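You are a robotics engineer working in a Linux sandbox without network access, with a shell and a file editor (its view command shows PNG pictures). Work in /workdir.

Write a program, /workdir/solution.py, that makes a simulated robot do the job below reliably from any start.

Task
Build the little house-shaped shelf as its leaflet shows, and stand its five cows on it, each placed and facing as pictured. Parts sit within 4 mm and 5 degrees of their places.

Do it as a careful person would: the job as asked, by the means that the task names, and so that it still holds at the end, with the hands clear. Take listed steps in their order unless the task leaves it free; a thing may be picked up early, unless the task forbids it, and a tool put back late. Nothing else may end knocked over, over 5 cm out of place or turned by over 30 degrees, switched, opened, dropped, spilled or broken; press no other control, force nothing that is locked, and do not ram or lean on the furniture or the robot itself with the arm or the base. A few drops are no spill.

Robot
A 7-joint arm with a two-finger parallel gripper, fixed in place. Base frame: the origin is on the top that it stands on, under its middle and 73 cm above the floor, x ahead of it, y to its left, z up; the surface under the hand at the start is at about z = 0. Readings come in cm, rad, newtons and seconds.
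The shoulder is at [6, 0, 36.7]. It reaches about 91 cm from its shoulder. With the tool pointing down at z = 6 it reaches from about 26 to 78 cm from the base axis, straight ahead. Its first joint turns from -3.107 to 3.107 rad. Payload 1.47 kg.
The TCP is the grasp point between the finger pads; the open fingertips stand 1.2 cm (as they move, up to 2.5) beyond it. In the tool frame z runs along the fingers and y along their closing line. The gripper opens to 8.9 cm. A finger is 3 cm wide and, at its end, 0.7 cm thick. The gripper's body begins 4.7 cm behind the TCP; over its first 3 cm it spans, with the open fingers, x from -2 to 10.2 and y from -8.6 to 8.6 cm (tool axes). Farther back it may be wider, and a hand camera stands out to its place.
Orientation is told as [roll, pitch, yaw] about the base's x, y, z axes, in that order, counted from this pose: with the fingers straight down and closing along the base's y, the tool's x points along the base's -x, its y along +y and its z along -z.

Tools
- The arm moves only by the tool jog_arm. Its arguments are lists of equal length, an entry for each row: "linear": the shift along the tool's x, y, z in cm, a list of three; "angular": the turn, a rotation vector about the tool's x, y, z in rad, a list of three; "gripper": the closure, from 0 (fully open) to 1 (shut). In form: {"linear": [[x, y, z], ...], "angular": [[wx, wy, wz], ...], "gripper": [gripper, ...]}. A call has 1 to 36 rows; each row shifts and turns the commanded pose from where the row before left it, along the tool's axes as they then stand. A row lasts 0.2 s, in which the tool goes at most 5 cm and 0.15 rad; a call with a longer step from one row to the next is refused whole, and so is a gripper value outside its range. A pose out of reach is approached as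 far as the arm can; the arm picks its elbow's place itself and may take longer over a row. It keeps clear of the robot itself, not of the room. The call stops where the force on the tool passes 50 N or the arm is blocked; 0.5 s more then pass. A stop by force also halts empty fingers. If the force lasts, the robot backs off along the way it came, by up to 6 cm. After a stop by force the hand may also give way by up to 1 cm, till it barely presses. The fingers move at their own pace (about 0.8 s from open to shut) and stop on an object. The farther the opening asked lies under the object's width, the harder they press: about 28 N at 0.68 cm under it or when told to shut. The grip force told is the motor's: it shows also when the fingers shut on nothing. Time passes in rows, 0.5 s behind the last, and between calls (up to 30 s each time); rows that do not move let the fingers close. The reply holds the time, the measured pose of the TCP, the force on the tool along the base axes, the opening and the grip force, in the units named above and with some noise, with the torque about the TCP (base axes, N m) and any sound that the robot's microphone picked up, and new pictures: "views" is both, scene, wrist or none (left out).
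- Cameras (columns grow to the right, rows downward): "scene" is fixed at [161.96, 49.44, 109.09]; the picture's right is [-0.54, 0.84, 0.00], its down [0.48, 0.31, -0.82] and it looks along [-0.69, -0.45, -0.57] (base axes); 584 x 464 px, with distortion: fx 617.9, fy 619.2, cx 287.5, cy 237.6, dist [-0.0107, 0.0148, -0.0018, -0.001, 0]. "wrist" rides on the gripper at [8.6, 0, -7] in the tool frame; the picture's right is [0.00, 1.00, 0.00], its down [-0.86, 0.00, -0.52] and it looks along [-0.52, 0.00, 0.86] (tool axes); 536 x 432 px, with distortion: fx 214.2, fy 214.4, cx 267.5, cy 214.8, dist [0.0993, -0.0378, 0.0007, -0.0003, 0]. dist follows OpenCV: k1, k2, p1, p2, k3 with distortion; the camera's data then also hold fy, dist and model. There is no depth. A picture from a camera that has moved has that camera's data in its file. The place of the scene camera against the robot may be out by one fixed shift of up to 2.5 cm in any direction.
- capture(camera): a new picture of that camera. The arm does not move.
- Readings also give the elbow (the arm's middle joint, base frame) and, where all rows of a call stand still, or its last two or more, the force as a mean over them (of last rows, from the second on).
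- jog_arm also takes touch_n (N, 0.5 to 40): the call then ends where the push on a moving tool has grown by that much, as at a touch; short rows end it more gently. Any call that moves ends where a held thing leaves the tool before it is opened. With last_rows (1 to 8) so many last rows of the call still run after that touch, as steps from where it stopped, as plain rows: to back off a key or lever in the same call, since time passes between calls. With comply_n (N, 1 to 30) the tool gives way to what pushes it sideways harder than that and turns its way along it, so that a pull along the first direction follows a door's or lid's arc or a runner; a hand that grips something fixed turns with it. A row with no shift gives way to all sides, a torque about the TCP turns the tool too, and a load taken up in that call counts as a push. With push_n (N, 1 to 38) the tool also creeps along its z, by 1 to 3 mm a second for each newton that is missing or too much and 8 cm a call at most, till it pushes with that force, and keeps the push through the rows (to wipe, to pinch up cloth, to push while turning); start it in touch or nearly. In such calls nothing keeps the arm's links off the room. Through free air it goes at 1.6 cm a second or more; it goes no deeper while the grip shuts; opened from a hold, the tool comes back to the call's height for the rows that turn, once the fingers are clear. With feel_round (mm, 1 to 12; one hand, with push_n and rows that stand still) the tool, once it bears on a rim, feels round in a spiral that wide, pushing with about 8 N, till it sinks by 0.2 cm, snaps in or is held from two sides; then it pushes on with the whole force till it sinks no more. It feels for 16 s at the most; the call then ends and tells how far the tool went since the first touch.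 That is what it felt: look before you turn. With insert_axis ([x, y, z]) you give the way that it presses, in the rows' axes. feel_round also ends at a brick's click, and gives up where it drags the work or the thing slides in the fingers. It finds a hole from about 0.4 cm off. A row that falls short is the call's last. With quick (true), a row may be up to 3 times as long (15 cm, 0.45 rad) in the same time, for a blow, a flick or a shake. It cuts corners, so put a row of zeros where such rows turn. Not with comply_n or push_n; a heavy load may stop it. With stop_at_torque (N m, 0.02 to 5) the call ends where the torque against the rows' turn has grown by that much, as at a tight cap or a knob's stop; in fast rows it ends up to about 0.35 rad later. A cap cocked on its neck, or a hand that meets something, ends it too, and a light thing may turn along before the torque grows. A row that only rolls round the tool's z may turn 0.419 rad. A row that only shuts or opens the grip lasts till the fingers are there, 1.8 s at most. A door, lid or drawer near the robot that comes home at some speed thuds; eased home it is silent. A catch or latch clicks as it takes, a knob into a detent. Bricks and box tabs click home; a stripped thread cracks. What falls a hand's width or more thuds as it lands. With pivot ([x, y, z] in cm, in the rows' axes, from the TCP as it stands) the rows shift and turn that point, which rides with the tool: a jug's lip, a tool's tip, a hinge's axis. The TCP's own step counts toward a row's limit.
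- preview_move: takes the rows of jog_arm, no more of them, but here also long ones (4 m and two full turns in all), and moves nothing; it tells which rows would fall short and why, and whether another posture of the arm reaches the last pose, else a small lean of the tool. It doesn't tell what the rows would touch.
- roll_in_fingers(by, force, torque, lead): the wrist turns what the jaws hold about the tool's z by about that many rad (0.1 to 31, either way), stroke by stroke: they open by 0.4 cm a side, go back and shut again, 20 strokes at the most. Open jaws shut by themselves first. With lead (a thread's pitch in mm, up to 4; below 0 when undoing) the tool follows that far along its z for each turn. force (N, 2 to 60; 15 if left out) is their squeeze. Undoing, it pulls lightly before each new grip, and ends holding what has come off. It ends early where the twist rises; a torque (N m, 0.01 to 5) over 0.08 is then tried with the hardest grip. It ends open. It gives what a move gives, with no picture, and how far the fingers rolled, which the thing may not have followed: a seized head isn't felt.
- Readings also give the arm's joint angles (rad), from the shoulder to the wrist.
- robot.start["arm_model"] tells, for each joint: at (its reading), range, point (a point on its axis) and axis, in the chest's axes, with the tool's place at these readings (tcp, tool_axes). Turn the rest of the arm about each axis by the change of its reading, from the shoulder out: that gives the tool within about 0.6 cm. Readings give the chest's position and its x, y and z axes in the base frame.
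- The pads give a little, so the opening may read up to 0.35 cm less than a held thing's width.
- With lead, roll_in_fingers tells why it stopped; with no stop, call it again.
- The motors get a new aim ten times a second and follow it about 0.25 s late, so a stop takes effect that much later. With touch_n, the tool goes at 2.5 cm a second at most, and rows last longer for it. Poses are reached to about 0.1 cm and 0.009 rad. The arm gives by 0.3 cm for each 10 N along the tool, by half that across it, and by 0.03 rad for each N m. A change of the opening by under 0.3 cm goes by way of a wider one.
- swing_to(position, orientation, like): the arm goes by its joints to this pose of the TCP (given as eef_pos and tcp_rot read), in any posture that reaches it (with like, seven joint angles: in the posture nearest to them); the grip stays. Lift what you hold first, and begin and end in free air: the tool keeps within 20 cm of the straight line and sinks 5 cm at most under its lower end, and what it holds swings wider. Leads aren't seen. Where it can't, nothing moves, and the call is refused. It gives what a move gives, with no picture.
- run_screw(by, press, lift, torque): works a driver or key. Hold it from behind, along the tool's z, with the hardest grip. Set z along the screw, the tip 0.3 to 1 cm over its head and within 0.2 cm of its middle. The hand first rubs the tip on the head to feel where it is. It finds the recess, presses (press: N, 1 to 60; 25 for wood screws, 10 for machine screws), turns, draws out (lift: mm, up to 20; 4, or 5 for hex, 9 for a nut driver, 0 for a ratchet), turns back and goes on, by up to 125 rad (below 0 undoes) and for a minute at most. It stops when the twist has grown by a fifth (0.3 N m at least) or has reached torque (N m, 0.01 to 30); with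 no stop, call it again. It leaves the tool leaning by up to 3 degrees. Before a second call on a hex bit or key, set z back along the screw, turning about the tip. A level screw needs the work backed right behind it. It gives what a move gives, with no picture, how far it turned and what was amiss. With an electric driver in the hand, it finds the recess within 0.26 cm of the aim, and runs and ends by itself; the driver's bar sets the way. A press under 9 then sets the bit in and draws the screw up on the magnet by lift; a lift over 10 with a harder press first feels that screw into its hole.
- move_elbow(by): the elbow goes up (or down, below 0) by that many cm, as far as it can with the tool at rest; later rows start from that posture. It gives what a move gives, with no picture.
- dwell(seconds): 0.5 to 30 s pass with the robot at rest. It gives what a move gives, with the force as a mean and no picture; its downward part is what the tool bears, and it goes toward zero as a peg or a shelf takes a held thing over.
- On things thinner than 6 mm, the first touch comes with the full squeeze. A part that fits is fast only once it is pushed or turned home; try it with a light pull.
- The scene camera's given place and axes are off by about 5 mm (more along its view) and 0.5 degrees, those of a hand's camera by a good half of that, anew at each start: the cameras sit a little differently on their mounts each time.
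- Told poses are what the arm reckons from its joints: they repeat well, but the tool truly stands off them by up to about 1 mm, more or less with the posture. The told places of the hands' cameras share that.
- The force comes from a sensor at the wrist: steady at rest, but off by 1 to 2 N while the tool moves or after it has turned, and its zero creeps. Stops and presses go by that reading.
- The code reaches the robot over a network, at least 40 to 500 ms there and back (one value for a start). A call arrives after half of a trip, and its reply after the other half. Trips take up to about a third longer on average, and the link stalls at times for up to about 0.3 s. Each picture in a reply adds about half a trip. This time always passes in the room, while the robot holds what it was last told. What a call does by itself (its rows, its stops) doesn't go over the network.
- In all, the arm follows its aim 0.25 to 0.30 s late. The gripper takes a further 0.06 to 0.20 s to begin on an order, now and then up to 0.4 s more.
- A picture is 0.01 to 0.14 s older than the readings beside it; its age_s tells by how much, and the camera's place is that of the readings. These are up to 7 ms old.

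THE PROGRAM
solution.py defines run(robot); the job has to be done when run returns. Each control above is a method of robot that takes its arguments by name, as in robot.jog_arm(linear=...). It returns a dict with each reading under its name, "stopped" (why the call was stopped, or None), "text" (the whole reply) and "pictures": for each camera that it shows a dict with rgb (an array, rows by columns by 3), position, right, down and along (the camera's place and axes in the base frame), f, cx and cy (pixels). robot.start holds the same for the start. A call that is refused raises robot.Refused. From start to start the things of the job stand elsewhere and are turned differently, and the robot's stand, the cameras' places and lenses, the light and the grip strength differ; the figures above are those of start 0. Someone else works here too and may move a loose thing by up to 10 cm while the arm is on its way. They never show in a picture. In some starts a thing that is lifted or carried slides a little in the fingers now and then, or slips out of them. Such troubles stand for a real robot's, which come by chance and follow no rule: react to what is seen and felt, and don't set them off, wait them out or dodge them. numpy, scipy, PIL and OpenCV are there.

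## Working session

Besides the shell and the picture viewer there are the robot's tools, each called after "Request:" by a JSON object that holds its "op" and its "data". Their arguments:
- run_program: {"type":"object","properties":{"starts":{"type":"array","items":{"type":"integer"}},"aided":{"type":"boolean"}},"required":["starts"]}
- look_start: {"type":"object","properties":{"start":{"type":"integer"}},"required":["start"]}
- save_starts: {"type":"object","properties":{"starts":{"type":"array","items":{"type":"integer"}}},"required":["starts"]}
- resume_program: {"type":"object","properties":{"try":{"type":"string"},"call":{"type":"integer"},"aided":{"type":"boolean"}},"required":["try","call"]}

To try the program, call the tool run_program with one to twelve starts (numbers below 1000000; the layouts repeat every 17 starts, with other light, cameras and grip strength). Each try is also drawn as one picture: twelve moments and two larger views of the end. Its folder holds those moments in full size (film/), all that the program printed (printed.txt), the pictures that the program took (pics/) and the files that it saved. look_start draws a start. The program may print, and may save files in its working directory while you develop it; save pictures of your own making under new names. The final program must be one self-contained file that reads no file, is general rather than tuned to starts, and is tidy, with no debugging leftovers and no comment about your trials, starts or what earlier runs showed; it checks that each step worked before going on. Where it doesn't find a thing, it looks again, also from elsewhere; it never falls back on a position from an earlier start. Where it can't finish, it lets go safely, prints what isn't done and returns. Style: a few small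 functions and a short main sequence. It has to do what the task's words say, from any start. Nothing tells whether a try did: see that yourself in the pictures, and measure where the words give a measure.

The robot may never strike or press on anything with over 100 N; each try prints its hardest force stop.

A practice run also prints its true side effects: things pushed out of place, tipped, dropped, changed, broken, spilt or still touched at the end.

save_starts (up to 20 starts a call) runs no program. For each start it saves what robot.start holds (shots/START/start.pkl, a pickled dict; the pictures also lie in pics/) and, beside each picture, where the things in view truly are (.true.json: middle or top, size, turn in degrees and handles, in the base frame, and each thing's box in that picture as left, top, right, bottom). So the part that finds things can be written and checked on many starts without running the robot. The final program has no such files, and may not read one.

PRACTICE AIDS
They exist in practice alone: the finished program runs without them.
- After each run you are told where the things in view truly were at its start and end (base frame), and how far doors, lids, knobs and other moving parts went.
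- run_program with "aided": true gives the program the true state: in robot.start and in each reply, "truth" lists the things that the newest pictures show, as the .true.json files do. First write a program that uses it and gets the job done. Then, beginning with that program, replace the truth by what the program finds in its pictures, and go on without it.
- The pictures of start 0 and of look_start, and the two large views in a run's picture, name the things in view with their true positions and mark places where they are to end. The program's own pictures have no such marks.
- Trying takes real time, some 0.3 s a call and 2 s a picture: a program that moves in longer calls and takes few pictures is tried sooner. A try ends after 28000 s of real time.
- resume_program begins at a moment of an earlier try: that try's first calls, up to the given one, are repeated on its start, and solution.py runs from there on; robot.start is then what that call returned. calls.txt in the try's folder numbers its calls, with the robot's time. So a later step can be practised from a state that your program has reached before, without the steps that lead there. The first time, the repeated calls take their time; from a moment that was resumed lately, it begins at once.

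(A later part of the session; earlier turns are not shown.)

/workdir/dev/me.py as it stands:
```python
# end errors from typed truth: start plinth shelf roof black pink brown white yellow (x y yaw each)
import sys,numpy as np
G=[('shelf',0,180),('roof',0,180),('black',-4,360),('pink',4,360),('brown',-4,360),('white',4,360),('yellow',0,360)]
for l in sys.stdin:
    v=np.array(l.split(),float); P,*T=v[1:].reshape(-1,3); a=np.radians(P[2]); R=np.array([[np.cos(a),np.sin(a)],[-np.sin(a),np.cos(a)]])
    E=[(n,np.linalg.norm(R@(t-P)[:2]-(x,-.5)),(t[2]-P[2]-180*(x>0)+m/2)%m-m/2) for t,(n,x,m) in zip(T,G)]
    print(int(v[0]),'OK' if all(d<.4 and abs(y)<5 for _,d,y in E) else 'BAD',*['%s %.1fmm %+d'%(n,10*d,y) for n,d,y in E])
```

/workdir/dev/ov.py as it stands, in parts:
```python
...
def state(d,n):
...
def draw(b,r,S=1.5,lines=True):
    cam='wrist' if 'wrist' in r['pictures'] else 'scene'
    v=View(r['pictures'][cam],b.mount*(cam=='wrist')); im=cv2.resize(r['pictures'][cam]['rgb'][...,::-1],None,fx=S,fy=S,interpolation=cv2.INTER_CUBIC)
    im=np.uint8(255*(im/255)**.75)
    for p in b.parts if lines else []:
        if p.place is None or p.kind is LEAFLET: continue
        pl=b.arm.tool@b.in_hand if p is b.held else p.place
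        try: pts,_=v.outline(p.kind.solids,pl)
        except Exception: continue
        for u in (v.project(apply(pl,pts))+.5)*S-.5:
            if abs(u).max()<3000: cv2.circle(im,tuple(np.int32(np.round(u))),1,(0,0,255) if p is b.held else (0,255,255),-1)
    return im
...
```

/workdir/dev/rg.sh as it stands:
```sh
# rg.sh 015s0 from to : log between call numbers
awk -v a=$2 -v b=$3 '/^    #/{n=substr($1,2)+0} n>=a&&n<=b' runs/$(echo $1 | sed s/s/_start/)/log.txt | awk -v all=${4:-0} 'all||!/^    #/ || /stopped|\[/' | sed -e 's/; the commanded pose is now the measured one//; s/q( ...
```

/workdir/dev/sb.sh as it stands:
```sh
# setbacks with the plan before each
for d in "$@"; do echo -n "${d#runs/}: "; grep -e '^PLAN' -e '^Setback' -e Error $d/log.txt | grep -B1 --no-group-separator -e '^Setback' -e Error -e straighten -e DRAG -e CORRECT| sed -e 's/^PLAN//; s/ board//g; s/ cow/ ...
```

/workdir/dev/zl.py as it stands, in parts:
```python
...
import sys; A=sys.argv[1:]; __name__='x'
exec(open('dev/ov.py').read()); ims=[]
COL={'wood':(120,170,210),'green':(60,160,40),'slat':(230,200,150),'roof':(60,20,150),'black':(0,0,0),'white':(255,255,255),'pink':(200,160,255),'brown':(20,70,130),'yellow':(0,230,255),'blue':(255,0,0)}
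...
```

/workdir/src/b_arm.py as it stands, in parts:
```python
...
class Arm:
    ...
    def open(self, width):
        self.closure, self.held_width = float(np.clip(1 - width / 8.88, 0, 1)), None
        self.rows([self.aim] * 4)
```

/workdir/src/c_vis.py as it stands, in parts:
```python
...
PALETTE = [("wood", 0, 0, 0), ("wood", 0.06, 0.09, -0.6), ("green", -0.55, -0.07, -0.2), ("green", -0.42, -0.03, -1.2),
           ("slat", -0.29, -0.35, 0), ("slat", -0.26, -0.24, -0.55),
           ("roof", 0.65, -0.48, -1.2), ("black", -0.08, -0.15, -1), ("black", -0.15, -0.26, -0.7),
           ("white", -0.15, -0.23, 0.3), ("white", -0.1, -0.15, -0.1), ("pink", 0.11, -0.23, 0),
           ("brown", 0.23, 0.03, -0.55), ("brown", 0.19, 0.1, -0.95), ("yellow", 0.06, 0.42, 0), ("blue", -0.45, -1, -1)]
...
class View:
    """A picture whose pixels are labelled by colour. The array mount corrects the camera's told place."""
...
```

Request:
{"op": "run_program", "data": {"starts": [84,95,97,98,100,101,105,106,113,114,117,109]}}

```text
start 84: the program ran to its end; ended at 1676 s after 711 calls; force stops 0; side effects: none; picture: runs/023_start84/film.png
truly, at the start (base frame, cm): green plinth middle [45.5, -25.5, 1.1], turned -180.0 degrees; grooved side board middle [76.4, -14.2, 1.7], turned 112.0 degrees; grooved side board middle [68.0, -17.6, 1.7], turned 112.0 degrees; pointed back slat middle [23.0, -18.2, 1.3], turned -171.0 degrees; pointed back slat middle [16.4, -19.3, 1.3], turned -171.0 degrees; pointed back slat middle [9.8, -20.4, 1.3], turned -171.0 degrees; sliding shelf board middle [50.3, -9.1, 0.5], turned -85.0 degrees; slotted top board middle [75.9, -33.5, 0.5], turned 173.0 degrees; gable roof middle [15.5, -36.2, 5.6], turned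 -3.0 degrees; little black cow middle [69.8, -42.6, 2.4], turned 110.0 degrees; little pink cow middle [60.1, -35.6, 2.4], turned 78.0 degrees; little brown cow middle [36.9, -40.9, 2.4], turned 136.0 degrees; little white cow middle [38.6, -34.6, 2.4], turned 8.0 degrees; little yellow cow middle [47.7, -40.7, 2.4], turned -136.0 degrees; pine batten frame middle [16.4, -19.0, 0.5], turned -171.0 degrees; starred arch middle [-6.0, -26.0, 3.2], turned -90.0 degrees
truly, at the end (base frame, cm): green plinth middle [45.5, -25.5, 1.1], turned -180.0 degrees; grooved side board middle [36.8, -25.0, 9.4], turned 0.0 degrees; grooved side board middle [54.4, -25.0, 9.4], turned 180.0 degrees; pointed back slat middle [50.7, -28.4, 9.3], turned 0.0 degrees; pointed back slat middle [40.4, -28.4, 9.3], turned 0.0 degrees; pointed back slat middle [45.5, -28.5, 9.3], turned 0.0 degrees; sliding shelf board middle [45.6, -25.0, 9.1], turned 0.0 degrees; slotted top board middle [45.6, -25.0, 16.5], turned 0.0 degrees; gable roof middle [45.6, -25.0, 22.6], turned 180.0 degrees; little black cow middle [49.5, -25.1, 4.6], turned -180.0 degrees; little pink cow middle [41.6, -24.9, 4.6], turned 3.0 degrees; little brown cow middle [49.6, -25.2, 12.0], turned -179.0 degrees; little white cow middle [41.6, -25.2, 12.0], turned -2.0 degrees; little yellow cow middle [45.7, -25.1, 19.4], turned 180.0 degrees; pine batten frame middle [72.3, -15.7, 0.5], turned -158.0 degrees

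start 95: the program ran to its end; ended at 1689 s after 794 calls; force stops 0; side effects: none; picture: runs/023_start95/film.png
truly, at the start (base frame, cm): green plinth middle [39.0, -24.0, 1.1], turned 177.0 degrees; grooved side board middle [69.8, -17.1, 1.7], turned 101.0 degrees; grooved side board middle [61.0, -18.9, 1.7], turned 101.0 degrees; pointed back slat middle [22.8, -21.8, 1.3], turned -180.0 degrees; pointed back slat middle [16.1, -21.8, 1.3], turned -180.0 degrees; pointed back slat middle [9.4, -21.8, 1.3], turned -180.0 degrees; sliding shelf board middle [38.9, -4.2, 0.5], turned -81.0 degrees; slotted top board middle [72.8, -35.1, 0.5], turned -171.0 degrees; gable roof middle [5.6, -38.4, 5.6], turned 1.0 degrees; little black cow middle [29.1, -10.5, 2.4], turned -163.0 degrees; little pink cow middle [67.8, -49.4, 2.4], turned 120.0 degrees; little brown cow middle [25.5, -39.9, 2.4], turned -72.0 degrees; little white cow middle [35.4, -37.5, 2.4], turned 175.0 degrees; little yellow cow middle [55.4, -38.0, 2.4], turned 109.0 degrees
truly, at the end (base frame, cm): green plinth middle [39.0, -24.0, 1.1], turned 177.0 degrees; grooved side board middle [30.2, -23.1, 9.4], turned -3.0 degrees; grooved side board middle [47.8, -24.0, 9.4], turned 177.0 degrees; pointed back slat middle [44.0, -27.2, 9.3], turned -3.0 degrees; pointed back slat middle [33.6, -26.7, 9.3], turned -3.0 degrees; pointed back slat middle [38.8, -27.0, 9.3], turned -3.0 degrees; sliding shelf board middle [39.0, -23.5, 9.1], turned 177.0 degrees; slotted top board middle [39.0, -23.5, 16.5], turned -3.0 degrees; gable roof middle [39.0, -23.5, 22.6], turned 177.0 degrees; little black cow middle [43.1, -23.7, 4.6], turned 178.0 degrees; little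 pink cow middle [34.9, -23.2, 4.6], turned -1.0 degrees; little brown cow middle [43.1, -23.7, 12.0], turned 180.0 degrees; little white cow middle [35.2, -23.3, 12.0], turned -4.0 degrees; little yellow cow middle [39.1, -23.5, 19.4], turned 177.0 degrees; pine batten frame middle [65.3, -17.8, 0.5], turned -169.0 degrees; pine batten frame middle [15.9, -21.4, 0.5], turned -180.0 degrees

start 97: the program ran to its end; ended at 1383 s after 663 calls; force stops 0; side effects: none; picture: runs/023_start97/film.png
truly, at the start (base frame, cm): green plinth middle [49.1, -31.8, 1.1], turned 179.0 degrees; grooved side board middle [81.8, -22.3, 1.7], turned 90.0 degrees; grooved side board middle [72.8, -22.3, 1.7], turned 90.0 degrees; pointed back slat middle [31.8, -23.4, 1.3], turned 164.0 degrees; pointed back slat middle [25.4, -21.6, 1.3], turned 164.0 degrees; pointed back slat middle [18.9, -19.8, 1.3], turned 164.0 degrees; sliding shelf board middle [55.5, -20.3, 0.5], turned 179.0 degrees; slotted top board middle [76.2, -40.5, 0.5], turned 154.0 degrees; gable roof middle [19.0, -53.8, 5.6], turned -84.0 degrees; little black cow middle [26.8, -42.8, 2.4], turned 89.0 degrees; little pink cow middle [60.4, -42.5, 2.4], turned 90.0 degrees; little brown cow middle [45.9, -11.7, 2.4], turned -125.0 degrees; little white cow middle [54.3, -41.6, 2.4], turned 143.0 degrees; little yellow cow middle [32.8, -37.2, 2.4], turned -77.0 degrees; pine batten frame middle [25.4, -21.3, 0.5], turned 164.0 degrees
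truly, at the end (base frame, cm): green plinth middle [49.1, -31.9, 1.1], turned 179.0 degrees; grooved side board middle [40.3, -31.3, 9.4], turned -1.0 degrees; grooved side board middle [57.9, -31.5, 9.4], turned 179.0 degrees; pointed back slat middle [43.8, -34.7, 9.3], turned -1.0 degrees; pointed back slat middle [54.2, -34.9, 9.3], turned -1.0 degrees; pointed back slat middle [49.0, -34.8, 9.3], turned -1.0 degrees; sliding shelf board middle [49.1, -31.4, 9.1], turned -1.0 degrees; slotted top board middle [49.0, -31.4, 16.5], turned 180.0 degrees; gable roof middle [49.1, -31.4, 22.6], turned 180.0 degrees; little black cow middle [53.0, -31.4, 4.6], turned 180.0 degrees; little pink cow middle [45.1, -31.2, 4.6], turned -1.0 degrees; little brown cow middle [53.0, -31.5, 12.0], turned 180.0 degrees; little white cow middle [45.1, -31.4, 12.0], turned -1.0 degrees; little yellow cow middle [49.0, -31.4, 19.4], turned 180.0 degrees; pine batten frame middle [25.5, -21.2, 0.5], turned 165.0 degrees

start 98: the program ran to its end; ended at 1908 s after 837 calls; force stops 0; side effects: none; picture: runs/023_start98/film.png
truly, at the start (base frame, cm): green plinth middle [41.6, -6.2, 1.1], turned -134.0 degrees; grooved side board middle [23.6, 9.0, 1.7], turned -128.0 degrees; grooved side board middle [30.6, 3.4, 1.7], turned -128.0 degrees; pointed back slat middle [52.9, -29.7, 1.3], turned -30.0 degrees; pointed back slat middle [58.7, -33.0, 1.3], turned -30.0 degrees; pointed back slat middle [64.6, -36.3, 1.3], turned -30.0 degrees; sliding shelf board middle [44.7, -19.2, 0.5], turned 56.0 degrees; slotted top board middle [40.5, 17.5, 0.5], turned -49.0 degrees; gable roof middle [78.0, -16.1, 5.6], turned 129.0 degrees; little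 black cow middle [63.0, 1.9, 2.4], turned -119.0 degrees; little pink cow middle [53.8, -9.4, 2.4], turned 163.0 degrees; little brown cow middle [63.3, -5.8, 2.4], turned -130.0 degrees; little white cow middle [46.7, 27.8, 2.4], turned 153.0 degrees; little yellow cow middle [55.7, 5.8, 2.4], turned 153.0 degrees; pine batten frame middle [58.6, -33.3, 0.5], turned -30.0 degrees; pine batten frame middle [27.0, 6.1, 0.5], turned -38.0 degrees
truly, at the end (base frame, cm): green plinth middle [41.6, -6.2, 1.1], turned -134.0 degrees; grooved side board middle [35.1, -12.2, 9.4], turned 45.0 degrees; grooved side board middle [47.4, 0.4, 9.4], turned -135.0 degrees; pointed back slat middle [47.4, -4.6, 9.3], turned 45.0 degrees; pointed back slat middle [40.1, -12.0, 9.3], turned 46.0 degrees; pointed back slat middle [43.8, -8.3, 9.3], turned 46.0 degrees; sliding shelf board middle [41.3, -5.9, 9.1], turned 45.0 degrees; slotted top board middle [41.3, -5.9, 16.5], turned -134.0 degrees; gable roof middle [41.2, -5.8, 22.6], turned -134.0 degrees; little black cow middle [44.1, -3.1, 4.6], turned -135.0 degrees; little pink cow middle [38.7, -8.6, 4.6], turned 46.0 degrees; little brown cow middle [44.2, -3.0, 12.0], turned -135.0 degrees; little white cow middle [38.7, -8.7, 12.0], turned 45.0 degrees; little yellow cow middle [41.3, -6.0, 19.4], turned -134.0 degrees; pine batten frame middle [27.0, 6.1, 0.5], turned -38.0 degrees

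start 100: the program ran to its end; ended at 1411 s after 639 calls; force stops 0; side effects: none; picture: runs/023_start100/film.png
truly, at the start (base frame, cm): green plinth middle [54.0, -32.4, 1.1], turned 175.0 degrees; grooved side board middle [82.3, -16.8, 1.7], turned 60.0 degrees; grooved side board middle [74.5, -12.3, 1.7], turned 60.0 degrees; pointed back slat middle [34.6, -20.9, 1.3], turned -178.0 degrees; pointed back slat middle [27.9, -21.1, 1.3], turned -178.0 degrees; pointed back slat middle [21.2, -21.3, 1.3], turned -178.0 degrees; sliding shelf board middle [57.6, -10.2, 0.5], turned 52.0 degrees; slotted top board middle [75.7, -43.5, 0.5], turned -175.0 degrees; gable roof middle [27.0, -41.8, 5.6], turned 174.0 degrees; little black cow middle [21.1, -52.1, 2.4], turned -102.0 degrees; little pink cow middle [84.1, -30.3, 2.4], turned 107.0 degrees; little brown cow middle [46.8, -45.0, 2.4], turned -26.0 degrees; little white cow middle [56.0, -44.6, 2.4], turned 97.0 degrees; little yellow cow middle [60.9, -42.4, 2.4], turned 95.0 degrees; pine batten frame middle [27.9, -20.8, 0.5], turned -178.0 degrees; starred arch middle [4.0, -31.0, 3.2], turned -90.0 degrees
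truly, at the end (base frame, cm): green plinth middle [54.0, -32.4, 1.1], turned 175.0 degrees; grooved side board middle [45.2, -31.2, 9.4], turned -5.0 degrees; grooved side board middle [62.8, -32.7, 9.4], turned 175.0 degrees; pointed back slat middle [58.9, -35.8, 9.3], turned -5.0 degrees; pointed back slat middle [48.5, -34.9, 9.3], turned -5.0 degrees; pointed back slat middle [53.7, -35.4, 9.3], turned -5.0 degrees; sliding shelf board middle [54.0, -31.9, 9.1], turned 175.0 degrees; slotted top board middle [54.0, -32.0, 16.5], turned 175.0 degrees; gable roof middle [54.1, -31.9, 22.6], turned -5.0 degrees; little black cow middle [57.9, -32.2, 4.6], turned 176.0 degrees; little pink cow middle [50.1, -31.5, 4.6], turned -2.0 degrees; little brown cow middle [58.1, -32.3, 12.0], turned 175.0 degrees; little white cow middle [50.0, -31.7, 12.0], turned -5.0 degrees; little yellow cow middle [54.1, -32.0, 19.4], turned 176.0 degrees; pine batten frame middle [27.9, -20.8, 0.5], turned -178.0 degrees; pine batten frame middle [78.9, -14.4, 0.5], turned 150.0 degrees

start 101: the program ran to its end; ended at 1655 s after 728 calls; force stops 0; side effects: none; picture: runs/023_start101/film.png
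truly, at the start (base frame, cm): green plinth middle [45.5, -25.5, 1.1], turned -180.0 degrees; grooved side board middle [76.4, -14.2, 1.7], turned 112.0 degrees; grooved side board middle [68.0, -17.6, 1.7], turned 112.0 degrees; pointed back slat middle [23.0, -18.2, 1.3], turned -171.0 degrees; pointed back slat middle [16.4, -19.3, 1.3], turned -171.0 degrees; pointed back slat middle [9.8, -20.4, 1.3], turned -171.0 degrees; sliding shelf board middle [50.3, -9.1, 0.5], turned -85.0 degrees; slotted top board middle [75.9, -33.5, 0.5], turned 173.0 degrees; gable roof middle [15.5, -36.2, 5.6], turned -3.0 degrees; little black cow middle [69.8, -42.6, 2.4], turned 110.0 degrees; little pink cow middle [60.1, -35.6, 2.4], turned 78.0 degrees; little brown cow middle [36.9, -40.9, 2.4], turned 136.0 degrees; little white cow middle [38.6, -34.6, 2.4], turned 8.0 degrees; little yellow cow middle [47.7, -40.7, 2.4], turned -136.0 degrees; cow shelf leaflet middle [43.1, -56.2, 13.3], turned 180.0 degrees; pine batten frame middle [16.4, -19.0, 0.5], turned -171.0 degrees
truly, at the end (base frame, cm): green plinth middle [45.5, -25.5, 1.1], turned -180.0 degrees; grooved side board middle [36.7, -25.1, 9.4], turned 0.0 degrees; grooved side board middle [54.3, -25.0, 9.4], turned -180.0 degrees; pointed back slat middle [50.7, -28.5, 9.3], turned 0.0 degrees; pointed back slat middle [40.3, -28.5, 9.3], turned 0.0 degrees; pointed back slat middle [45.5, -28.5, 9.3], turned 0.0 degrees; sliding shelf board middle [45.5, -25.0, 9.1], turned -1.0 degrees; slotted top board middle [45.5, -25.1, 16.5], turned -180.0 degrees; gable roof middle [45.6, -25.1, 22.6], turned 0.0 degrees; little black cow middle [49.5, -25.0, 4.6], turned -178.0 degrees; little pink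 cow middle [41.4, -25.0, 4.6], turned 2.0 degrees; little brown cow middle [49.6, -25.1, 12.0], turned -178.0 degrees; little white cow middle [41.6, -25.0, 12.0], turned -2.0 degrees; little yellow cow middle [45.7, -25.2, 19.4], turned -180.0 degrees; pine batten frame middle [15.8, -19.0, 0.5], turned -171.0 degrees

start 105: the program ran to its end; ended at 1956 s after 826 calls; force stops 0; side effects: none; picture: runs/023_start105/film.png
truly, at the start (base frame, cm): green plinth middle [44.6, -27.3, 1.1], turned -177.0 degrees; grooved side board middle [77.6, -17.1, 1.7], turned 103.0 degrees; grooved side board middle [68.8, -19.2, 1.7], turned 103.0 degrees; pointed back slat middle [25.3, -17.7, 1.3], turned -178.0 degrees; pointed back slat middle [18.6, -18.0, 1.3], turned -178.0 degrees; pointed back slat middle [11.9, -18.2, 1.3], turned -178.0 degrees; sliding shelf board middle [55.8, -6.7, 0.5], turned 88.0 degrees; slotted top board middle [74.9, -36.4, 0.5], turned -180.0 degrees; gable roof middle [20.7, -37.4, 5.6], turned -179.0 degrees; little black cow middle [38.1, -3.8, 2.4], turned -32.0 degrees; little pink cow middle [70.6, -45.5, 2.4], turned -150.0 degrees; little brown cow middle [36.5, -17.6, 2.4], turned -145.0 degrees; little white cow middle [37.3, -38.7, 2.4], turned 110.0 degrees; little yellow cow middle [46.3, -39.2, 2.4], turned 1.0 degrees; cow shelf leaflet middle [43.7, -53.9, 13.3], turned -179.0 degrees; pine batten frame middle [18.6, -17.7, 0.5], turned -178.0 degrees
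truly, at the end (base frame, cm): green plinth middle [44.6, -27.3, 1.1], turned -177.0 degrees; grooved side board middle [35.8, -27.4, 9.4], turned 3.0 degrees; grooved side board middle [53.4, -26.4, 9.4], turned -177.0 degrees; pointed back slat middle [39.6, -30.6, 9.3], turned 3.0 degrees; pointed back slat middle [50.0, -30.0, 9.3], turned 3.0 degrees; pointed back slat middle [11.8, -18.0, 1.3], turned -178.0 degrees; sliding shelf board middle [44.6, -27.0, 9.1], turned -177.0 degrees; slotted top board middle [74.9, -36.4, 0.5], turned -180.0 degrees; gable roof middle [20.7, -37.4, 5.6], turned -179.0 degrees; little black cow middle [48.5, -26.7, 4.6], turned -175.0 degrees; little pink cow middle [40.7, -27.0, 4.6], turned 5.0 degrees; little brown cow middle [36.5, -17.6, 2.4], turned -145.0 degrees; little white cow middle [37.3, -38.7, 2.4], turned 110.0 degrees; little yellow cow middle [46.3, -39.2, 2.4], turned 1.0 degrees; pine batten frame middle [18.0, -17.6, 0.5], turned -178.0 degrees; starred arch middle [-6.0, -26.0, 3.2], turned -90.0 degrees

start 106: the program ran to its end; ended at 1258 s after 595 calls; force stops 0; side effects: none; picture: runs/023_start106/film.png
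truly, at the start (base frame, cm): green plinth middle [49.0, -25.3, 1.1], turned -178.0 degrees; grooved side board middle [81.9, -17.7, 1.7], turned 84.0 degrees; grooved side board middle [73.0, -16.8, 1.7], turned 84.0 degrees; pointed back slat middle [31.1, -24.4, 1.3], turned 174.0 degrees; pointed back slat middle [24.4, -23.7, 1.3], turned 174.0 degrees; pointed back slat middle [17.7, -23.1, 1.3], turned 174.0 degrees; sliding shelf board middle [42.1, -5.7, 0.5], turned 31.0 degrees; slotted top board middle [78.0, -34.3, 0.5], turned 177.0 degrees; gable roof middle [18.9, -48.6, 5.6], turned 90.0 degrees; little black cow middle [45.7, -34.8, 2.4], turned 91.0 degrees; little pink cow middle [64.1, -36.5, 2.4], turned 94.0 degrees; little brown cow middle [59.1, -13.2, 2.4], turned -13.0 degrees; little white cow middle [55.2, -37.6, 2.4], turned 91.0 degrees; little yellow cow middle [39.1, -37.4, 2.4], turned -174.0 degrees; pine batten frame middle [24.4, -23.4, 0.5], turned 174.0 degrees; starred arch middle [-1.0, -26.0, 3.2], turned -90.0 degrees
truly, at the end (base frame, cm): green plinth middle [49.0, -25.4, 1.1], turned -178.0 degrees; grooved side board middle [40.2, -25.2, 9.4], turned 2.0 degrees; grooved side board middle [57.8, -24.6, 9.4], turned -178.0 degrees; pointed back slat middle [43.9, -28.5, 9.3], turned 2.0 degrees; pointed back slat middle [54.3, -28.1, 9.3], turned 2.0 degrees; pointed back slat middle [49.1, -28.3, 9.3], turned 2.0 degrees; sliding shelf board middle [49.0, -24.9, 9.1], turned 3.0 degrees; slotted top board middle [49.0, -24.9, 16.5], turned 2.0 degrees; gable roof middle [49.0, -24.9, 22.6], turned -178.0 degrees; little black cow middle [52.9, -24.9, 4.6], turned -179.0 degrees; little pink cow middle [44.9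, -24.9, 4.6], turned 1.0 degrees; little brown cow middle [52.7, -24.7, 12.0], turned -178.0 degrees; little white cow middle [44.9, -25.0, 12.0], turned 1.0 degrees; little yellow cow middle [49.0, -25.1, 19.4], turned -178.0 degrees; pine batten frame middle [24.7, -23.4, 0.5], turned 174.0 degrees

start 113: the program ran to its end; ended at 1592 s after 684 calls; force stops 0; side effects: none; picture: runs/023_start113/film.png
truly, at the start (base frame, cm): green plinth middle [40.2, 29.3, 1.1], turned 10.0 degrees; grooved side board middle [11.8, 28.7, 1.7], turned -95.0 degrees; grooved side board middle [20.8, 27.9, 1.7], turned -95.0 degrees; pointed back slat middle [60.8, 23.4, 1.3], turned -7.0 degrees; pointed back slat middle [67.5, 22.6, 1.3], turned -7.0 degrees; pointed back slat middle [74.1, 21.7, 1.3], turned -7.0 degrees; sliding shelf board middle [43.3, 8.4, 0.5], turned 42.0 degrees; slotted top board middle [-1.3, 28.0, 0.5], turned 90.0 degrees; gable roof middle [66.2, 45.5, 5.6], turned -3.0 degrees; little black cow middle [41.4, 42.5, 2.4], turned -63.0 degrees; little pink cow middle [26.4, 45.6, 2.4], turned -71.0 degrees; little brown cow middle [50.2, 41.0, 2.4], turned -109.0 degrees; little white cow middle [33.4, 40.8, 2.4], turned 98.0 degrees; little yellow cow middle [33.7, 47.5, 2.4], turned 24.0 degrees; cow shelf leaflet middle [39.5, 60.9, 13.3], turned 0.0 degrees; pine batten frame middle [16.3, 28.1, 0.5], turned -5.0 degrees
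truly, at the end (base frame, cm): green plinth middle [40.2, 29.3, 1.1], turned 10.0 degrees; grooved side board middle [48.9, 30.3, 9.4], turned -170.0 degrees; grooved side board middle [31.6, 27.3, 9.4], turned 10.0 degrees; pointed back slat middle [34.6, 31.3, 9.3], turned -170.0 degrees; pointed back slat middle [44.8, 33.0, 9.3], turned -170.0 degrees; pointed back slat middle [39.6, 32.2, 9.3], turned -170.0 degrees; sliding shelf board middle [40.2, 28.9, 9.1], turned -171.0 degrees; slotted top board middle [40.3, 28.8, 16.5], turned 10.0 degrees; gable roof middle [40.2, 28.8, 22.6], turned 10.0 degrees; little black cow middle [36.4, 28.2, 4.6], turned 10.0 degrees; little pink cow middle [44.2, 29.5, 4.6], turned -168.0 degrees; little brown cow middle [36.1, 28.2, 12.0], turned 10.0 degrees; little white cow middle [44.3, 29.6, 12.0], turned -170.0 degrees; little yellow cow middle [40.3, 28.9, 19.4], turned 10.0 degrees; pine batten frame middle [67.8, 22.2, 0.5], turned -7.0 degrees

start 114: the program ran to its end; ended at 1948 s after 956 calls; force stops 0; side effects: none; picture: runs/023_start114/film.png
truly, at the start (base frame, cm): green plinth middle [49.1, -31.8, 1.1], turned 179.0 degrees; grooved side board middle [81.8, -22.3, 1.7], turned 90.0 degrees; grooved side board middle [72.8, -22.3, 1.7], turned 90.0 degrees; pointed back slat middle [31.8, -23.4, 1.3], turned 164.0 degrees; pointed back slat middle [25.4, -21.6, 1.3], turned 164.0 degrees; pointed back slat middle [18.9, -19.8, 1.3], turned 164.0 degrees; sliding shelf board middle [55.5, -20.3, 0.5], turned 179.0 degrees; slotted top board middle [76.2, -40.5, 0.5], turned 154.0 degrees; gable roof middle [19.0, -53.8, 5.6], turned -84.0 degrees; little black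 cow middle [26.8, -42.8, 2.4], turned 89.0 degrees; little pink cow middle [60.4, -42.5, 2.4], turned 90.0 degrees; little brown cow middle [45.9, -11.7, 2.4], turned -125.0 degrees; little white cow middle [54.3, -41.6, 2.4], turned 143.0 degrees; little yellow cow middle [32.8, -37.2, 2.4], turned -77.0 degrees; pine batten frame middle [25.4, -21.3, 0.5], turned 164.0 degrees; pine batten frame middle [77.4, -22.1, 0.5], turned 180.0 degrees
truly, at the end (base frame, cm): green plinth middle [49.1, -31.9, 1.1], turned 179.0 degrees; grooved side board middle [40.3, -31.3, 9.4], turned 0.0 degrees; grooved side board middle [58.0, -31.5, 9.4], turned 180.0 degrees; pointed back slat middle [54.3, -34.9, 9.3], turned -1.0 degrees; pointed back slat middle [43.9, -34.7, 9.3], turned -1.0 degrees; pointed back slat middle [49.1, -34.8, 9.3], turned -1.0 degrees; sliding shelf board middle [49.2, -31.5, 9.1], turned 0.0 degrees; slotted top board middle [49.1, -31.4, 16.5], turned -1.0 degrees; gable roof middle [49.1, -31.4, 22.6], turned -1.0 degrees; little black cow middle [53.1, -31.6, 4.6], turned 179.0 degrees; little pink cow middle [45.2, -31.3, 4.6], turned -2.0 degrees; little brown cow middle [53.2, -32.0, 12.0], turned 179.0 degrees; little white cow middle [45.3, -31.9, 12.0], turned -3.0 degrees; little yellow cow middle [49.1, -31.5, 19.4], turned -180.0 degrees; pine batten frame middle [26.5, -21.3, 0.5], turned 165.0 degrees

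start 117: the program ran to its end; ended at 2123 s after 990 calls; force stops 0; side effects: none; picture: runs/023_start117/film.png
truly, at the start (base frame, cm): green plinth middle [54.0, -32.4, 1.1], turned 175.0 degrees; grooved side board middle [82.3, -16.8, 1.7], turned 60.0 degrees; grooved side board middle [74.5, -12.3, 1.7], turned 60.0 degrees; pointed back slat middle [34.6, -20.9, 1.3], turned -178.0 degrees; pointed back slat middle [27.9, -21.1, 1.3], turned -178.0 degrees; pointed back slat middle [21.2, -21.3, 1.3], turned -178.0 degrees; sliding shelf board middle [57.6, -10.2, 0.5], turned 52.0 degrees; slotted top board middle [75.7, -43.5, 0.5], turned -175.0 degrees; gable roof middle [27.0, -41.8, 5.6], turned 174.0 degrees; little black cow middle [21.1, -52.1, 2.4], turned -102.0 degrees; little pink cow middle [84.1, -30.3, 2.4], turned 107.0 degrees; little brown cow middle [46.8, -45.0, 2.4], turned -26.0 degrees; little white cow middle [56.0, -44.6, 2.4], turned 97.0 degrees; little yellow cow middle [60.9, -42.4, 2.4], turned 95.0 degrees; pine batten frame middle [27.9, -20.8, 0.5], turned -178.0 degrees
truly, at the end (base frame, cm): green plinth middle [53.8, -32.3, 1.1], turned 175.0 degrees; grooved side board middle [45.1, -31.1, 9.4], turned -5.0 degrees; grooved side board middle [62.7, -32.6, 9.4], turned 175.0 degrees; pointed back slat middle [58.8, -35.7, 9.3], turned -5.0 degrees; pointed back slat middle [48.4, -34.8, 9.3], turned -5.0 degrees; pointed back slat middle [53.6, -35.3, 9.3], turned 175.0 degrees; sliding shelf board middle [53.9, -32.0, 9.1], turned 175.0 degrees; slotted top board middle [53.9, -31.9, 16.5], turned 175.0 degrees; gable roof middle [53.9, -31.9, 22.6], turned -5.0 degrees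; little black cow middle [57.8, -32.3, 4.6], turned 175.0 degrees; little pink cow middle [50.0, -31.5, 4.6], turned -2.0 degrees; little brown cow middle [57.9, -32.1, 12.0], turned 176.0 degrees; little white cow middle [50.0, -31.5, 12.0], turned -7.0 degrees; little yellow cow middle [54.0, -32.0, 19.4], turned 175.0 degrees; pine batten frame middle [27.9, -20.8, 0.5], turned -178.0 degrees; pine batten frame middle [79.2, -14.3, 0.5], turned 150.0 degrees

start 109: the program ran to its end; ended at 1588 s after 735 calls; force stops 0; side effects: none; picture: runs/023_start109/film.png
truly, at the start (base frame, cm): green plinth middle [28.6, -31.0, 1.1], turned -94.0 degrees; grooved side board middle [26.6, -4.1, 1.7], turned 174.0 degrees; grooved side board middle [25.7, -13.1, 1.7], turned 174.0 degrees; pointed back slat middle [28.4, -49.5, 1.3], turned -106.0 degrees; pointed back slat middle [26.5, -56.0, 1.3], turned -106.0 degrees; pointed back slat middle [24.6, -62.4, 1.3], turned -106.0 degrees; sliding shelf board middle [12.7, -32.0, 0.5], turned 74.0 degrees; slotted top board middle [42.3, -6.0, 0.5], turned -94.0 degrees; gable roof middle [42.6, -60.5, 5.6], turned -89.0 degrees; little black cow middle [40.4, -32.4, 2.4], turned 36.0 degrees; little pink cow middle [40.1, -20.7, 2.4], turned 8.0 degrees; little brown cow middle [54.2, -55.2, 2.4], turned 57.0 degrees; little white cow middle [50.7, 0.5, 2.4], turned -62.0 degrees; little yellow cow middle [21.8, 8.4, 2.4], turned -170.0 degrees; cow shelf leaflet middle [58.1, -29.1, 13.3], turned -90.0 degrees; pine batten frame middle [26.0, -8.6, 0.5], turned -96.0 degrees
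truly, at the end (base frame, cm): green plinth middle [28.6, -31.0, 1.1], turned -94.0 degrees; grooved side board middle [27.4, -39.8, 9.4], turned 85.0 degrees; grooved side board middle [28.8, -22.2, 9.4], turned -95.0 degrees; pointed back slat middle [32.0, -26.1, 9.3], turned 86.0 degrees; pointed back slat middle [31.2, -36.4, 9.3], turned 86.0 degrees; pointed back slat middle [31.6, -31.3, 9.3], turned 86.0 degrees; sliding shelf board middle [28.1, -31.0, 9.1], turned -94.0 degrees; slotted top board middle [28.1, -31.0, 16.5], turned -95.0 degrees; gable roof middle [28.1, -31.0, 22.6], turned 85.0 degrees; little black cow middle [28.4, -27.0, 4.6], turned -91.0 degrees; little pink cow middle [27.7, -34.9, 4.6], turned 87.0 degrees; little brown cow middle [28.3, -27.0, 12.0], turned -92.0 degrees; little white cow middle [27.8, -35.0, 12.0], turned 84.0 degrees; little yellow cow middle [28.0, -31.1, 19.4], turned -95.0 degrees; pine batten frame middle [26.0, -56.3, 0.5], turned -106.0 degrees; pine batten frame middle [25.9, -8.6, 0.5], turned -96.0 degrees
```

```bash
cd /workdir; python dev/me.py <<'EOF'
84 45.5 -25.5 -180 45.6 -25 0 45.6 -25 180 49.5 -25.1 -180 41.6 -24.9 3 49.6 -25.2 -179 41.6 -25.2 -2 45.7 -25.1 180
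95 39 -24 177 39 -23.5 177 39 -23.5 177 43.1 -23.7 178 34.9 -23.2 -1 43.1 -23.7 180 35.2 -23.3 -4 39.1 -23.5 177
97 49.1 -31.9 179 49.1 -31.4 -1 49.1 -31.4 180 53 -31.4 180 45.1 -31.2 -1 53 -31.5 180 45.1 -31.4 -1 49 -31.4 180
98 41.6 -6.2 -134 41.3 -5.9 45 41.2 -5.8 -134 44.1 -3.1 -135 38.7 -8.6 46 44.2 -3 -135 38.7 -8.7 45 41.3 -6 -134
100 54 -32.4 175 54 -31.9 175 54.1 -31.9 -5 57.9 -32.2 176 50.1 -31.5 -2 58.1 -32.3 175 50 -31.7 -5 54.1 -32 176
101 45.5 -25.5 -180 45.5 -25 -1 45.6 -25.1 0 49.5 -25 -178 41.4 -25 2 49.6 -25.1 -178 41.6 -25 -2 45.7 -25.2 -180
106 49 -25.4 -178 49 -24.9 3 49 -24.9 -178 52.9 -24.9 -179 44.9 -24.9 1 52.7 -24.7 -178 44.9 -25 1 49 -25.1 -178
113 40.2 29.3 10 40.2 28.9 -171 40.2 28.8 10 36.4 28.2 10 44.2 29.5 -168 36.1 28.2 10 44.3 29.6 -170 40.3 28.9 10
114 49.1 -31.9 179.4 49.2 -31.5 0 49.1 -31.4 -1 53.1 -31.6 179 45.2 -31.3 -2 53.2 -32 179 45.3 -31.9 -3 49.1 -31.5 -180
117 53.8 -32.3 175 53.9 -32 175 53.9 -31.9 -5 57.8 -32.3 175 50 -31.5 -2 57.9 -32.1 176 50 -31.5 -7 54 -32 175
109 28.6 -31 -94 28.1 -31 -94 28.1 -31 85 28.4 -27 -91 27.7 -34.9 87 28.3 -27 -92 27.8 -35 84 28 -31.1 -95
EOF
W=1100 sh dev/sb.sh runs/023_* | grep .; grep -e "verify.* \(brown\|white\)" -e "PLAN.*\(brown\|white\)" -e "stock.* \(brown\|white\)" runs/023_start114/log.txt | cut -c1-120
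```

```text
84 OK shelf 1.0mm +0 roof 1.0mm +0 black 1.0mm +0 pink 1.4mm +3 brown 2.2mm +1 white 2.2mm -2 yellow 2.2mm +0
95 OK shelf 0.3mm +0 roof 0.3mm +0 black 0.8mm +1 pink 1.6mm +2 brown 0.8mm +3 white 1.7mm -1 yellow 0.7mm +0
97 OK shelf 0.1mm +0 roof 0.1mm +1 black 1.3mm +1 pink 1.3mm +0 brown 1.1mm +1 white 0.7mm +0 yellow 1.1mm +1
98 OK shelf 0.8mm -1 roof 0.7mm +0 black 1.5mm -1 pink 2.7mm +0 brown 1.8mm -1 white 2.4mm -1 yellow 1.6mm +0
100 OK shelf 0.4mm +0 roof 0.6mm +0 black 1.4mm +1 pink 0.7mm +3 brown 0.9mm +0 white 1.6mm +0 yellow 1.1mm +1
101 OK shelf 0.0mm -1 roof 1.4mm +0 black 0.0mm +2 pink 1.0mm +2 brown 1.4mm +2 white 1.0mm -2 yellow 2.8mm +0
106 OK shelf 0.2mm +1 roof 0.2mm +0 black 1.6mm -1 pink 1.6mm -1 brown 2.9mm +0 white 0.9mm -1 yellow 2.0mm +0
113 OK shelf 1.3mm -1 roof 0.9mm +0 black 1.0mm +0 pink 0.3mm +2 brown 2.6mm +0 white 1.2mm +0 yellow 0.9mm +0
114 BAD shelf 1.4mm +0 roof 0.1mm +0 black 1.6mm +0 pink 1.1mm -1 brown 5.7mm +0 white 5.8mm -2 yellow 1.0mm +0
117 OK shelf 2.1mm +0 roof 1.1mm +0 black 1.5mm +0 pink 1.5mm +3 brown 0.9mm +1 white 1.5mm -2 yellow 2.5mm +0
109 OK shelf 0.3mm +0 roof 0.3mm -1 black 0.3mm +3 pink 1.3mm +1 brown 0.8mm +2 white 0.5mm -2 yellow 1.7mm -1
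023_start100: #106 black:14 g4|#136 pink:11 DRAG P|#345 slat:9 g2|#399 straighten|#410 straighten|
023_start101: #162 pink:11 g4|!part slipped out of the fingers|#201 pink:11 g357 P|!pink is not properly between the fingers|#467 slat:8 g0|#518 straighten|#529 straighten|
023_start105: #113 side:4 g42 P|!side is not properly between the fingers|#393 slat:9 g0|!slat is not where it was|#421 slat:9 g0|!slat is not where it was|#448 slat:9 g0|!slat is not where it was|#475 slat:9 g5|!slat has shifted too far in the fingers|#505 slat:9 g2|!slat is not where it was|#536 slat:9 g2|!slat is not where it was|#568 slat:9 g2|!slat is not where it was|#596 slat:9 g0|!slat is not where it was|#623 slat:9 g0|!slat is not where it was|#650 slat:9 g5|!slat has shifted too far in the fingers|#680 slat:9 g8|!slat is not where it was|#706 slat:9 g8|!slat is not where it was|#733 slat:9 g8|!slat is not where it was|#760 slat:9 g12|!slat has shifted too far in the fingers|#790 slat:9 g1 P|!slat is not where it was|#817 slat:9 g1 P|!slat is not where it was|
023_start106: #23 side:3 g3|#55 side:4 DRAG P|#312 slat:9 g0|#366 straighten|#366 brown:12 g5|#412 straighten|#412 ACCEPT CORRECT|
023_start109: #525 top:5 g0|!part slipped out of the fingers|
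023_start113: #370 slat:7 g1|#431 straighten|#527 top:5 g0|!as the top now sits in the fingers, the h|
023_start114: #40 side:4 g0|#76 side:3 DRAG P|#202 pink:11 g4|!part slipped out of the fingers|#231 pink:11 g42 P|!pink is not where it was|#466 slat:9 g0|!part slipped out of the fingers|#512 straighten|#512 slat:9 g0|!fingers met something beside the slat|#545 slat:9 g2|!part slipped out of the fingers|#577 slat:9 g23 P|!slat is not where it was|#624 slat:9 g2|#677 straighten|#677 brown:12 g5|#719 straighten|#847 yellow:10 g4|#885 straighten shelf|#885 roof:2 g0|!roof is not where it was|
023_start117: #147 black:14 g4|#177 pink:11 DRAG P|#237 shelf:6 g1|!part slipped out of the fingers|#271 shelf:6 DRAG P|#358 slat:7 g3|!slat is not where it was|#427 slat:8 g0|!part slipped out of the fingers|#470 straighten|#508 slat:9 g2|!arm falls short|#572 straighten|#578 straighten shelf|#578 slat:9 g3|#639 straighten|#639 brown:12 g5|!brown is not where it was|#666 brown:12 g5|#713 straighten|#796 top:5 g5|!fingers met something beside the top|#823 top:5 g0|!fingers met something beside the top|#850 top:5 g2|!fingers met something beside the top|
023_start84: #77 side:4 g16 P|!side is not where it was|#100 side:4 g16 P|!part slipped out of the fingers|#184 black:14 g4|!black is not where it was|#205 black:14 DRAG P|#422 slat:9 g1|#484 straighten|#495 straighten|
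023_start95: #111 black:14 g0 P|!part slipped out of the fingers|#175 pink:11 g26 P|!part slipped out of the fingers|#261 shelf:6 g1|!part slipped out of the fingers|#407 slat:9 g1|#467 straighten|#478 straighten|#478 brown:12 g5|#521 straighten|#629 roof:2 g0|!part slipped out of the fingers|#663 roof:2 g19 P|!part slipped out of the fingers|
023_start97: #39 side:4 g0|#74 side:3 DRAG P|#593 roof:2 g0|!roof is not where it was|
023_start98: #172 shelf:6 g1|!part slipped out of the fingers|#367 brown:12 g5|#410 straighten|#448 top:5 g5|!top does not go in|#601 top:5 g0|!top is not where it was|#706 roof:2 g1|!part slipped out of the fingers|
PLAN#677 brown cow : 12 g5 home
  verify#704 brown 12 q0.87 v0.72 (-0.09 0.09 0.04)(-0.0 0.5 0.6)
  stock#708 brown 12 q0.85 v0.81 (-0.08 0.06 0.06)(-0.2 0.3 1.2)
PLAN#719 white cow : 13 g0 park(57 -15 2)
  stock#744 brown 12 q0.91 v1.00 (-0.08 0.09 0.07)(0.2 0.4 1.3)
PLAN#744 white cow : 13 g4 home
  verify#777 white 13 q0.88 v1.00 (-0.10 0.19 0.02)(0.2 0.0 -1.9)
  stock#781 brown 12 q0.87 v1.00 (-0.10 0.10 0.04)(0.1 0.4 1.1)
  stock#781 white 13 q0.95 v1.00 (-0.11 0.16 0.04)(0.2 -0.7 -1.8)
  stock#803 brown 12 q0.91 v1.00 (-0.09 0.07 0.06)(-0.1 0.6 1.9)
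  stock#803 white 13 q0.91 v1.00 (-0.12 0.13 0.07)(0.2 -0.4 -2.0)
  stock#847 brown 12 q0.87 v0.88 (-0.08 0.07 -0.00)(0.2 0.5 0.9)
  stock#847 white 13 q0.95 v0.86 (-0.10 0.20 0.01)(0.2 -0.6 -1.3)
  stock#878 brown 12 q0.91 v0.89 (-0.09 0.04 0.03)(0.1 0.5 0.6)
  stock#878 white 13 q0.90 v0.84 (-0.11 0.19 0.02)(0.3 -0.6 -0.8)
  stock#912 brown 12 q0.92 v0.85 (-0.08 0.39 0.03)(0.1 0.2 -0.8)
  stock#912 white 13 q0.91 v0.80 (-0.11 0.42 0.00)(0.3 -0.3 -1.4)
  stock#952 brown 12 q0.92 v0.86 (-0.07 0.42 0.01)(0.1 0.5 0.5)
  stock#952 white 13 q0.94 v0.84 (-0.11 0.41 -0.00)(0.3 -0.3 -2.9)
```

```bash
cd /workdir; for s in 114 117; do grep -e "\(verify\|stock\).* shelf" -e "straighten shelf" runs/023_start$s/log.txt | cut -c1-62 | sed 's/0\././g'| tr -s ' ' | tr '\n' '|'; echo; done; sh dev/rg.sh 023s114 879 886 1 | cut -c1-150; sh dev/rg.sh 023s105 393 510 | grep -v stock | cut -c1-170
```

```text
 verify#350 shelf 6 q.99 v.34 (-.00 .15 .00)(-.0 -.0 0| stock#500 shelf 6 q.96 v.34 (.00 -.13 .02)(.1 -.2 1.5| stock#545 shelf 6 q.96 v.34 (.00 -.15 .05)(.3 -.2 1.4| stock#577 shelf 6 q.96 v.34 (.00 -.14 .05)(.4 -.1 1.3| stock#601 shelf 6 q.97 v.34 (.00 -.15 .03)(.2 -.1 1.5| stock#666 shelf 6 q.99 v.34 (.00 -.14 .03)(.2 -.2 1.4| stock#708 shelf 6 q.98 v.24 (.00 -.13 .01)(.1 -.3 1.4| stock#744 shelf 6 q.96 v.24 (.00 -.13 .03)(.2 -.4 1.2| stock#781 shelf 6 q.92 v.15 (.00 -.12 .00)(.0 -.2 1.4| stock#803 shelf 6 q.92 v.15 (.00 -.12 .01)(.1 -.1 1.3| stock#847 shelf 6 q.91 v.14 (.00 -.16 -.01)(-.1 -.1 1| stock#878 shelf 6 q.92 v.15 (.00 -.18 -.00)(-.0 -.2 1|PLAN#885 straighten shelf| stock#912 shelf 6 q.85 v.14 (-.00 .09 .03)(.2 -.1 .6| stock#952 shelf 6 q.92 v.14 (-.00 .12 .02)(.1 -.0 .8|
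 verify#337 shelf 6 q.81 v.34 (-.00 -.02 .01)(.1 .0 -0| stock#384 shelf 6 q.97 v.34 (-.00 .04 .05)(.3 -.0 -.| stock#458 shelf 6 q.98 v.34 (.00 -.07 .04)(.2 -.0 .3| stock#562 shelf 6 q.94 v.32 (-.01 -.86 -.13)(-.8 -.1 |PLAN#578 straighten shelf| stock#629 shelf 6 q.96 v.34 (.00 .19 .02)(.1 -.1 -.3| stock#666 shelf 6 q.97 v.34 (-.00 .16 .03)(.2 -.3 -.| stock#702 shelf 6 q.97 v.23 (-.00 .15 .03)(.2 -.2 -.| stock#737 shelf 6 q.97 v.23 (-.00 .15 .03)(.2 -.2 -.| stock#773 shelf 6 q.94 v.13 (.00 .15 .03)(.2 -.2 -.3| stock#796 shelf 6 q.76 v.04 (-.00 .14 .01)(.1 -.0 .0| stock#823 shelf 6 q.78 v.04 (-.00 .15 .01)(.1 -.1 -.| stock#850 shelf 6 q.76 v.04 (-.00 .15 .02)(.1 -.0 .0| stock#877 shelf 6 q.78 v.04 (-.00 .15 .02)(.1 .0 .0)| stock#912 shelf 6 q.94 v.13 (-.00 .13 .04)(.3 -.2 -.| stock#946 shelf 6 q.94 v.13 (-.00 .15 .04)(.2 -.1 -.| stock#986 shelf 6 q.92 v.13 (-.00 .16 .03)(.2 -.0 .1|
#879 jog 4  t1785 (46.72 -24.91 25.31) F(.2 .2 .6) w .94 .1   
#880 swi 0  t1787 (46.86 -24.06 22.38) F(.1 .3 .3) w .94 .1   
#881 swi 0  t1788 (47.55 -24.02 20.59) F(-.5 .6 -.3) w .94 .1   
#882 swi 0  t1790 (49.27 -24.18 19.75) F(-.3 .6 -.4) w .94 .2   
#883 jog 15  t1794 (49.31 -24.20 9.74) F(-.5 .4 -.5) w .94 .1   
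#884 jog 19 touch=4 t1798 (49.27 -26.03 9.69) F(.0 -.3 -.1) w .94 .0   
#885 jog 7  t1800 (49.28 -22.68 9.68) F(.1 .2 -.0) w .94 .0   
PLAN#885 straighten shelf
PLAN#885 roof : 2 g0 home
#886 jog 26  t1807 (49.27 -22.73 27.53) F(.2 .1 .3) w .94 .1   
verify#393 slat 8 q0.96 v0.53 (.02 -.02 -.07)(.1 .1 -.1)
PLAN#393 slat : 9 g0 home
check#399 slat q0.54 v0.69 c0.00 (.43 -.02 -.00)(.0 .0 -2.0)
find#399 slat True  q0.34 v0.62 (-.77 4.23 .01)(-.0 .0 .1) 
Setback: the slat is not where it was
find#421 slat True FALLEN q0.93 v0.84 (11.2 -18.2 1.3)(-88 0 0) 
PLAN#421 slat : 9 g0 home
check#425 slat q0.28 v0.67 c0.00 (.03 -2.31 .00)(-.0 .0 .0)
find#425 slat True  q0.73 v0.76 (-.09 .41 -.01)(-.0 -.0 180.0) 
Setback: the slat is not where it was
find#448 slat True FALLEN q0.95 v0.87 (11.2 -18.2 1.3)(-88 0 0) 
PLAN#448 slat : 9 g0 home
check#452 slat q0.28 v0.69 c0.00 (.03 -2.10 .00)(-.0 .0 .0)
find#452 slat True  q0.76 v0.75 (-.09 .57 -.02)(.0 .0 -180.0) 
Setback: the slat is not where it was
find#475 slat True FALLEN q0.95 v0.87 (11.2 -18.2 1.3)(-88 0 0) 
PLAN#475 slat : 9 g5 home
check#479 slat q0.99 v0.89 c0.00 (.09 -.00 .02)(.0 -.0 -.0)
find#479 slat True  q0.99 v0.89 (-.09 -.00 .02)(-.0 .0 -.0) 
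check#483 slat q0.99 v0.65 c0.00 (.04 -.07 .02)(-.0 -.0 -.4)
hold#489 q0.08/0.10 v0.78 (-.03 2.20 .43)(14.0 -.1 .1)
Setback: the slat has shifted too far in the fingers
find#499 slat True  q0.99 v0.89 (-.05 -.02 .01)(.0 -.0 -.0) 
PLAN#505 slat : 9 g2 home
```

```bash
cd /workdir; cat dev/zl.py; cat > /tmp/t.py <<'EOF'
import sys; A=sys.argv[1:]; __name__='x'
exec(open('dev/ov.py').read())
C={'wood':(90,140,190),'green':(0,160,0),'slat':(255,200,100),'roof':(0,0,140),'black':(0,0,0),'white':(255,255,255),'pink':(200,150,255),'brown':(20,60,110),'yellow':(0,255,255),'blue':(200,0,0)}
ims=[]
for a in A:
    d,n=a.split(':'); b,r=state('runs/'+d.replace('s','_start'),n); v=View(r['pictures']['wrist'],b.mount)
    ims.append(np.vstack([draw(b,r,1)[:355],np.uint8([C[p[0]] for p in PALETTE])[v.label][:355]]))
cv2.imwrite('v/a.png',np.hstack(ims))
EOF
cp /tmp/t.py dev/lb.py; rm -f v/a.png; python dev/lb.py 023s105:425 023s105:479 023s105:489
```

```text
# zl.py 017s30:189:14 ... zoom on a part: picture + labels
import sys; A=sys.argv[1:]; __name__='x'
exec(open('dev/ov.py').read()); ims=[]
COL={'wood':(120,170,210),'green':(60,160,40),'slat':(230,200,150),'roof':(60,20,150),'black':(0,0,0),'white':(255,255,255),'pink':(200,160,255),'brown':(20,70,130),'yellow':(0,230,255),'blue':(255,0,0)}
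for a in A:
    d,n,i=a.split(':'); b,r=state('runs/'+d.replace('s','_start'),n); v=View(r['pictures']['wrist'],b.mount); p=b.parts[int(i)]
    c=v.project([p.place[:3,3]])[0]; M=np.float32([[3,0,120-3*c[0]],[0,3,120-3*c[1]]])
    im=cv2.warpAffine(np.uint8(255*(r['pictures']['wrist']['rgb'][...,::-1]/255)**.6),M,(240,240),flags=cv2.INTER_CUBIC)
    L=cv2.warpAffine(np.uint8([COL[e[0]] for e in PALETTE])[v.label],M,(240,240),flags=cv2.INTER_NEAREST)
    print(a,v.rgb[int(c[1]),int(c[0])].round())
    ims.append(np.vstack([im,L]))
cv2.imwrite('v/a.png',np.hstack(ims))
```

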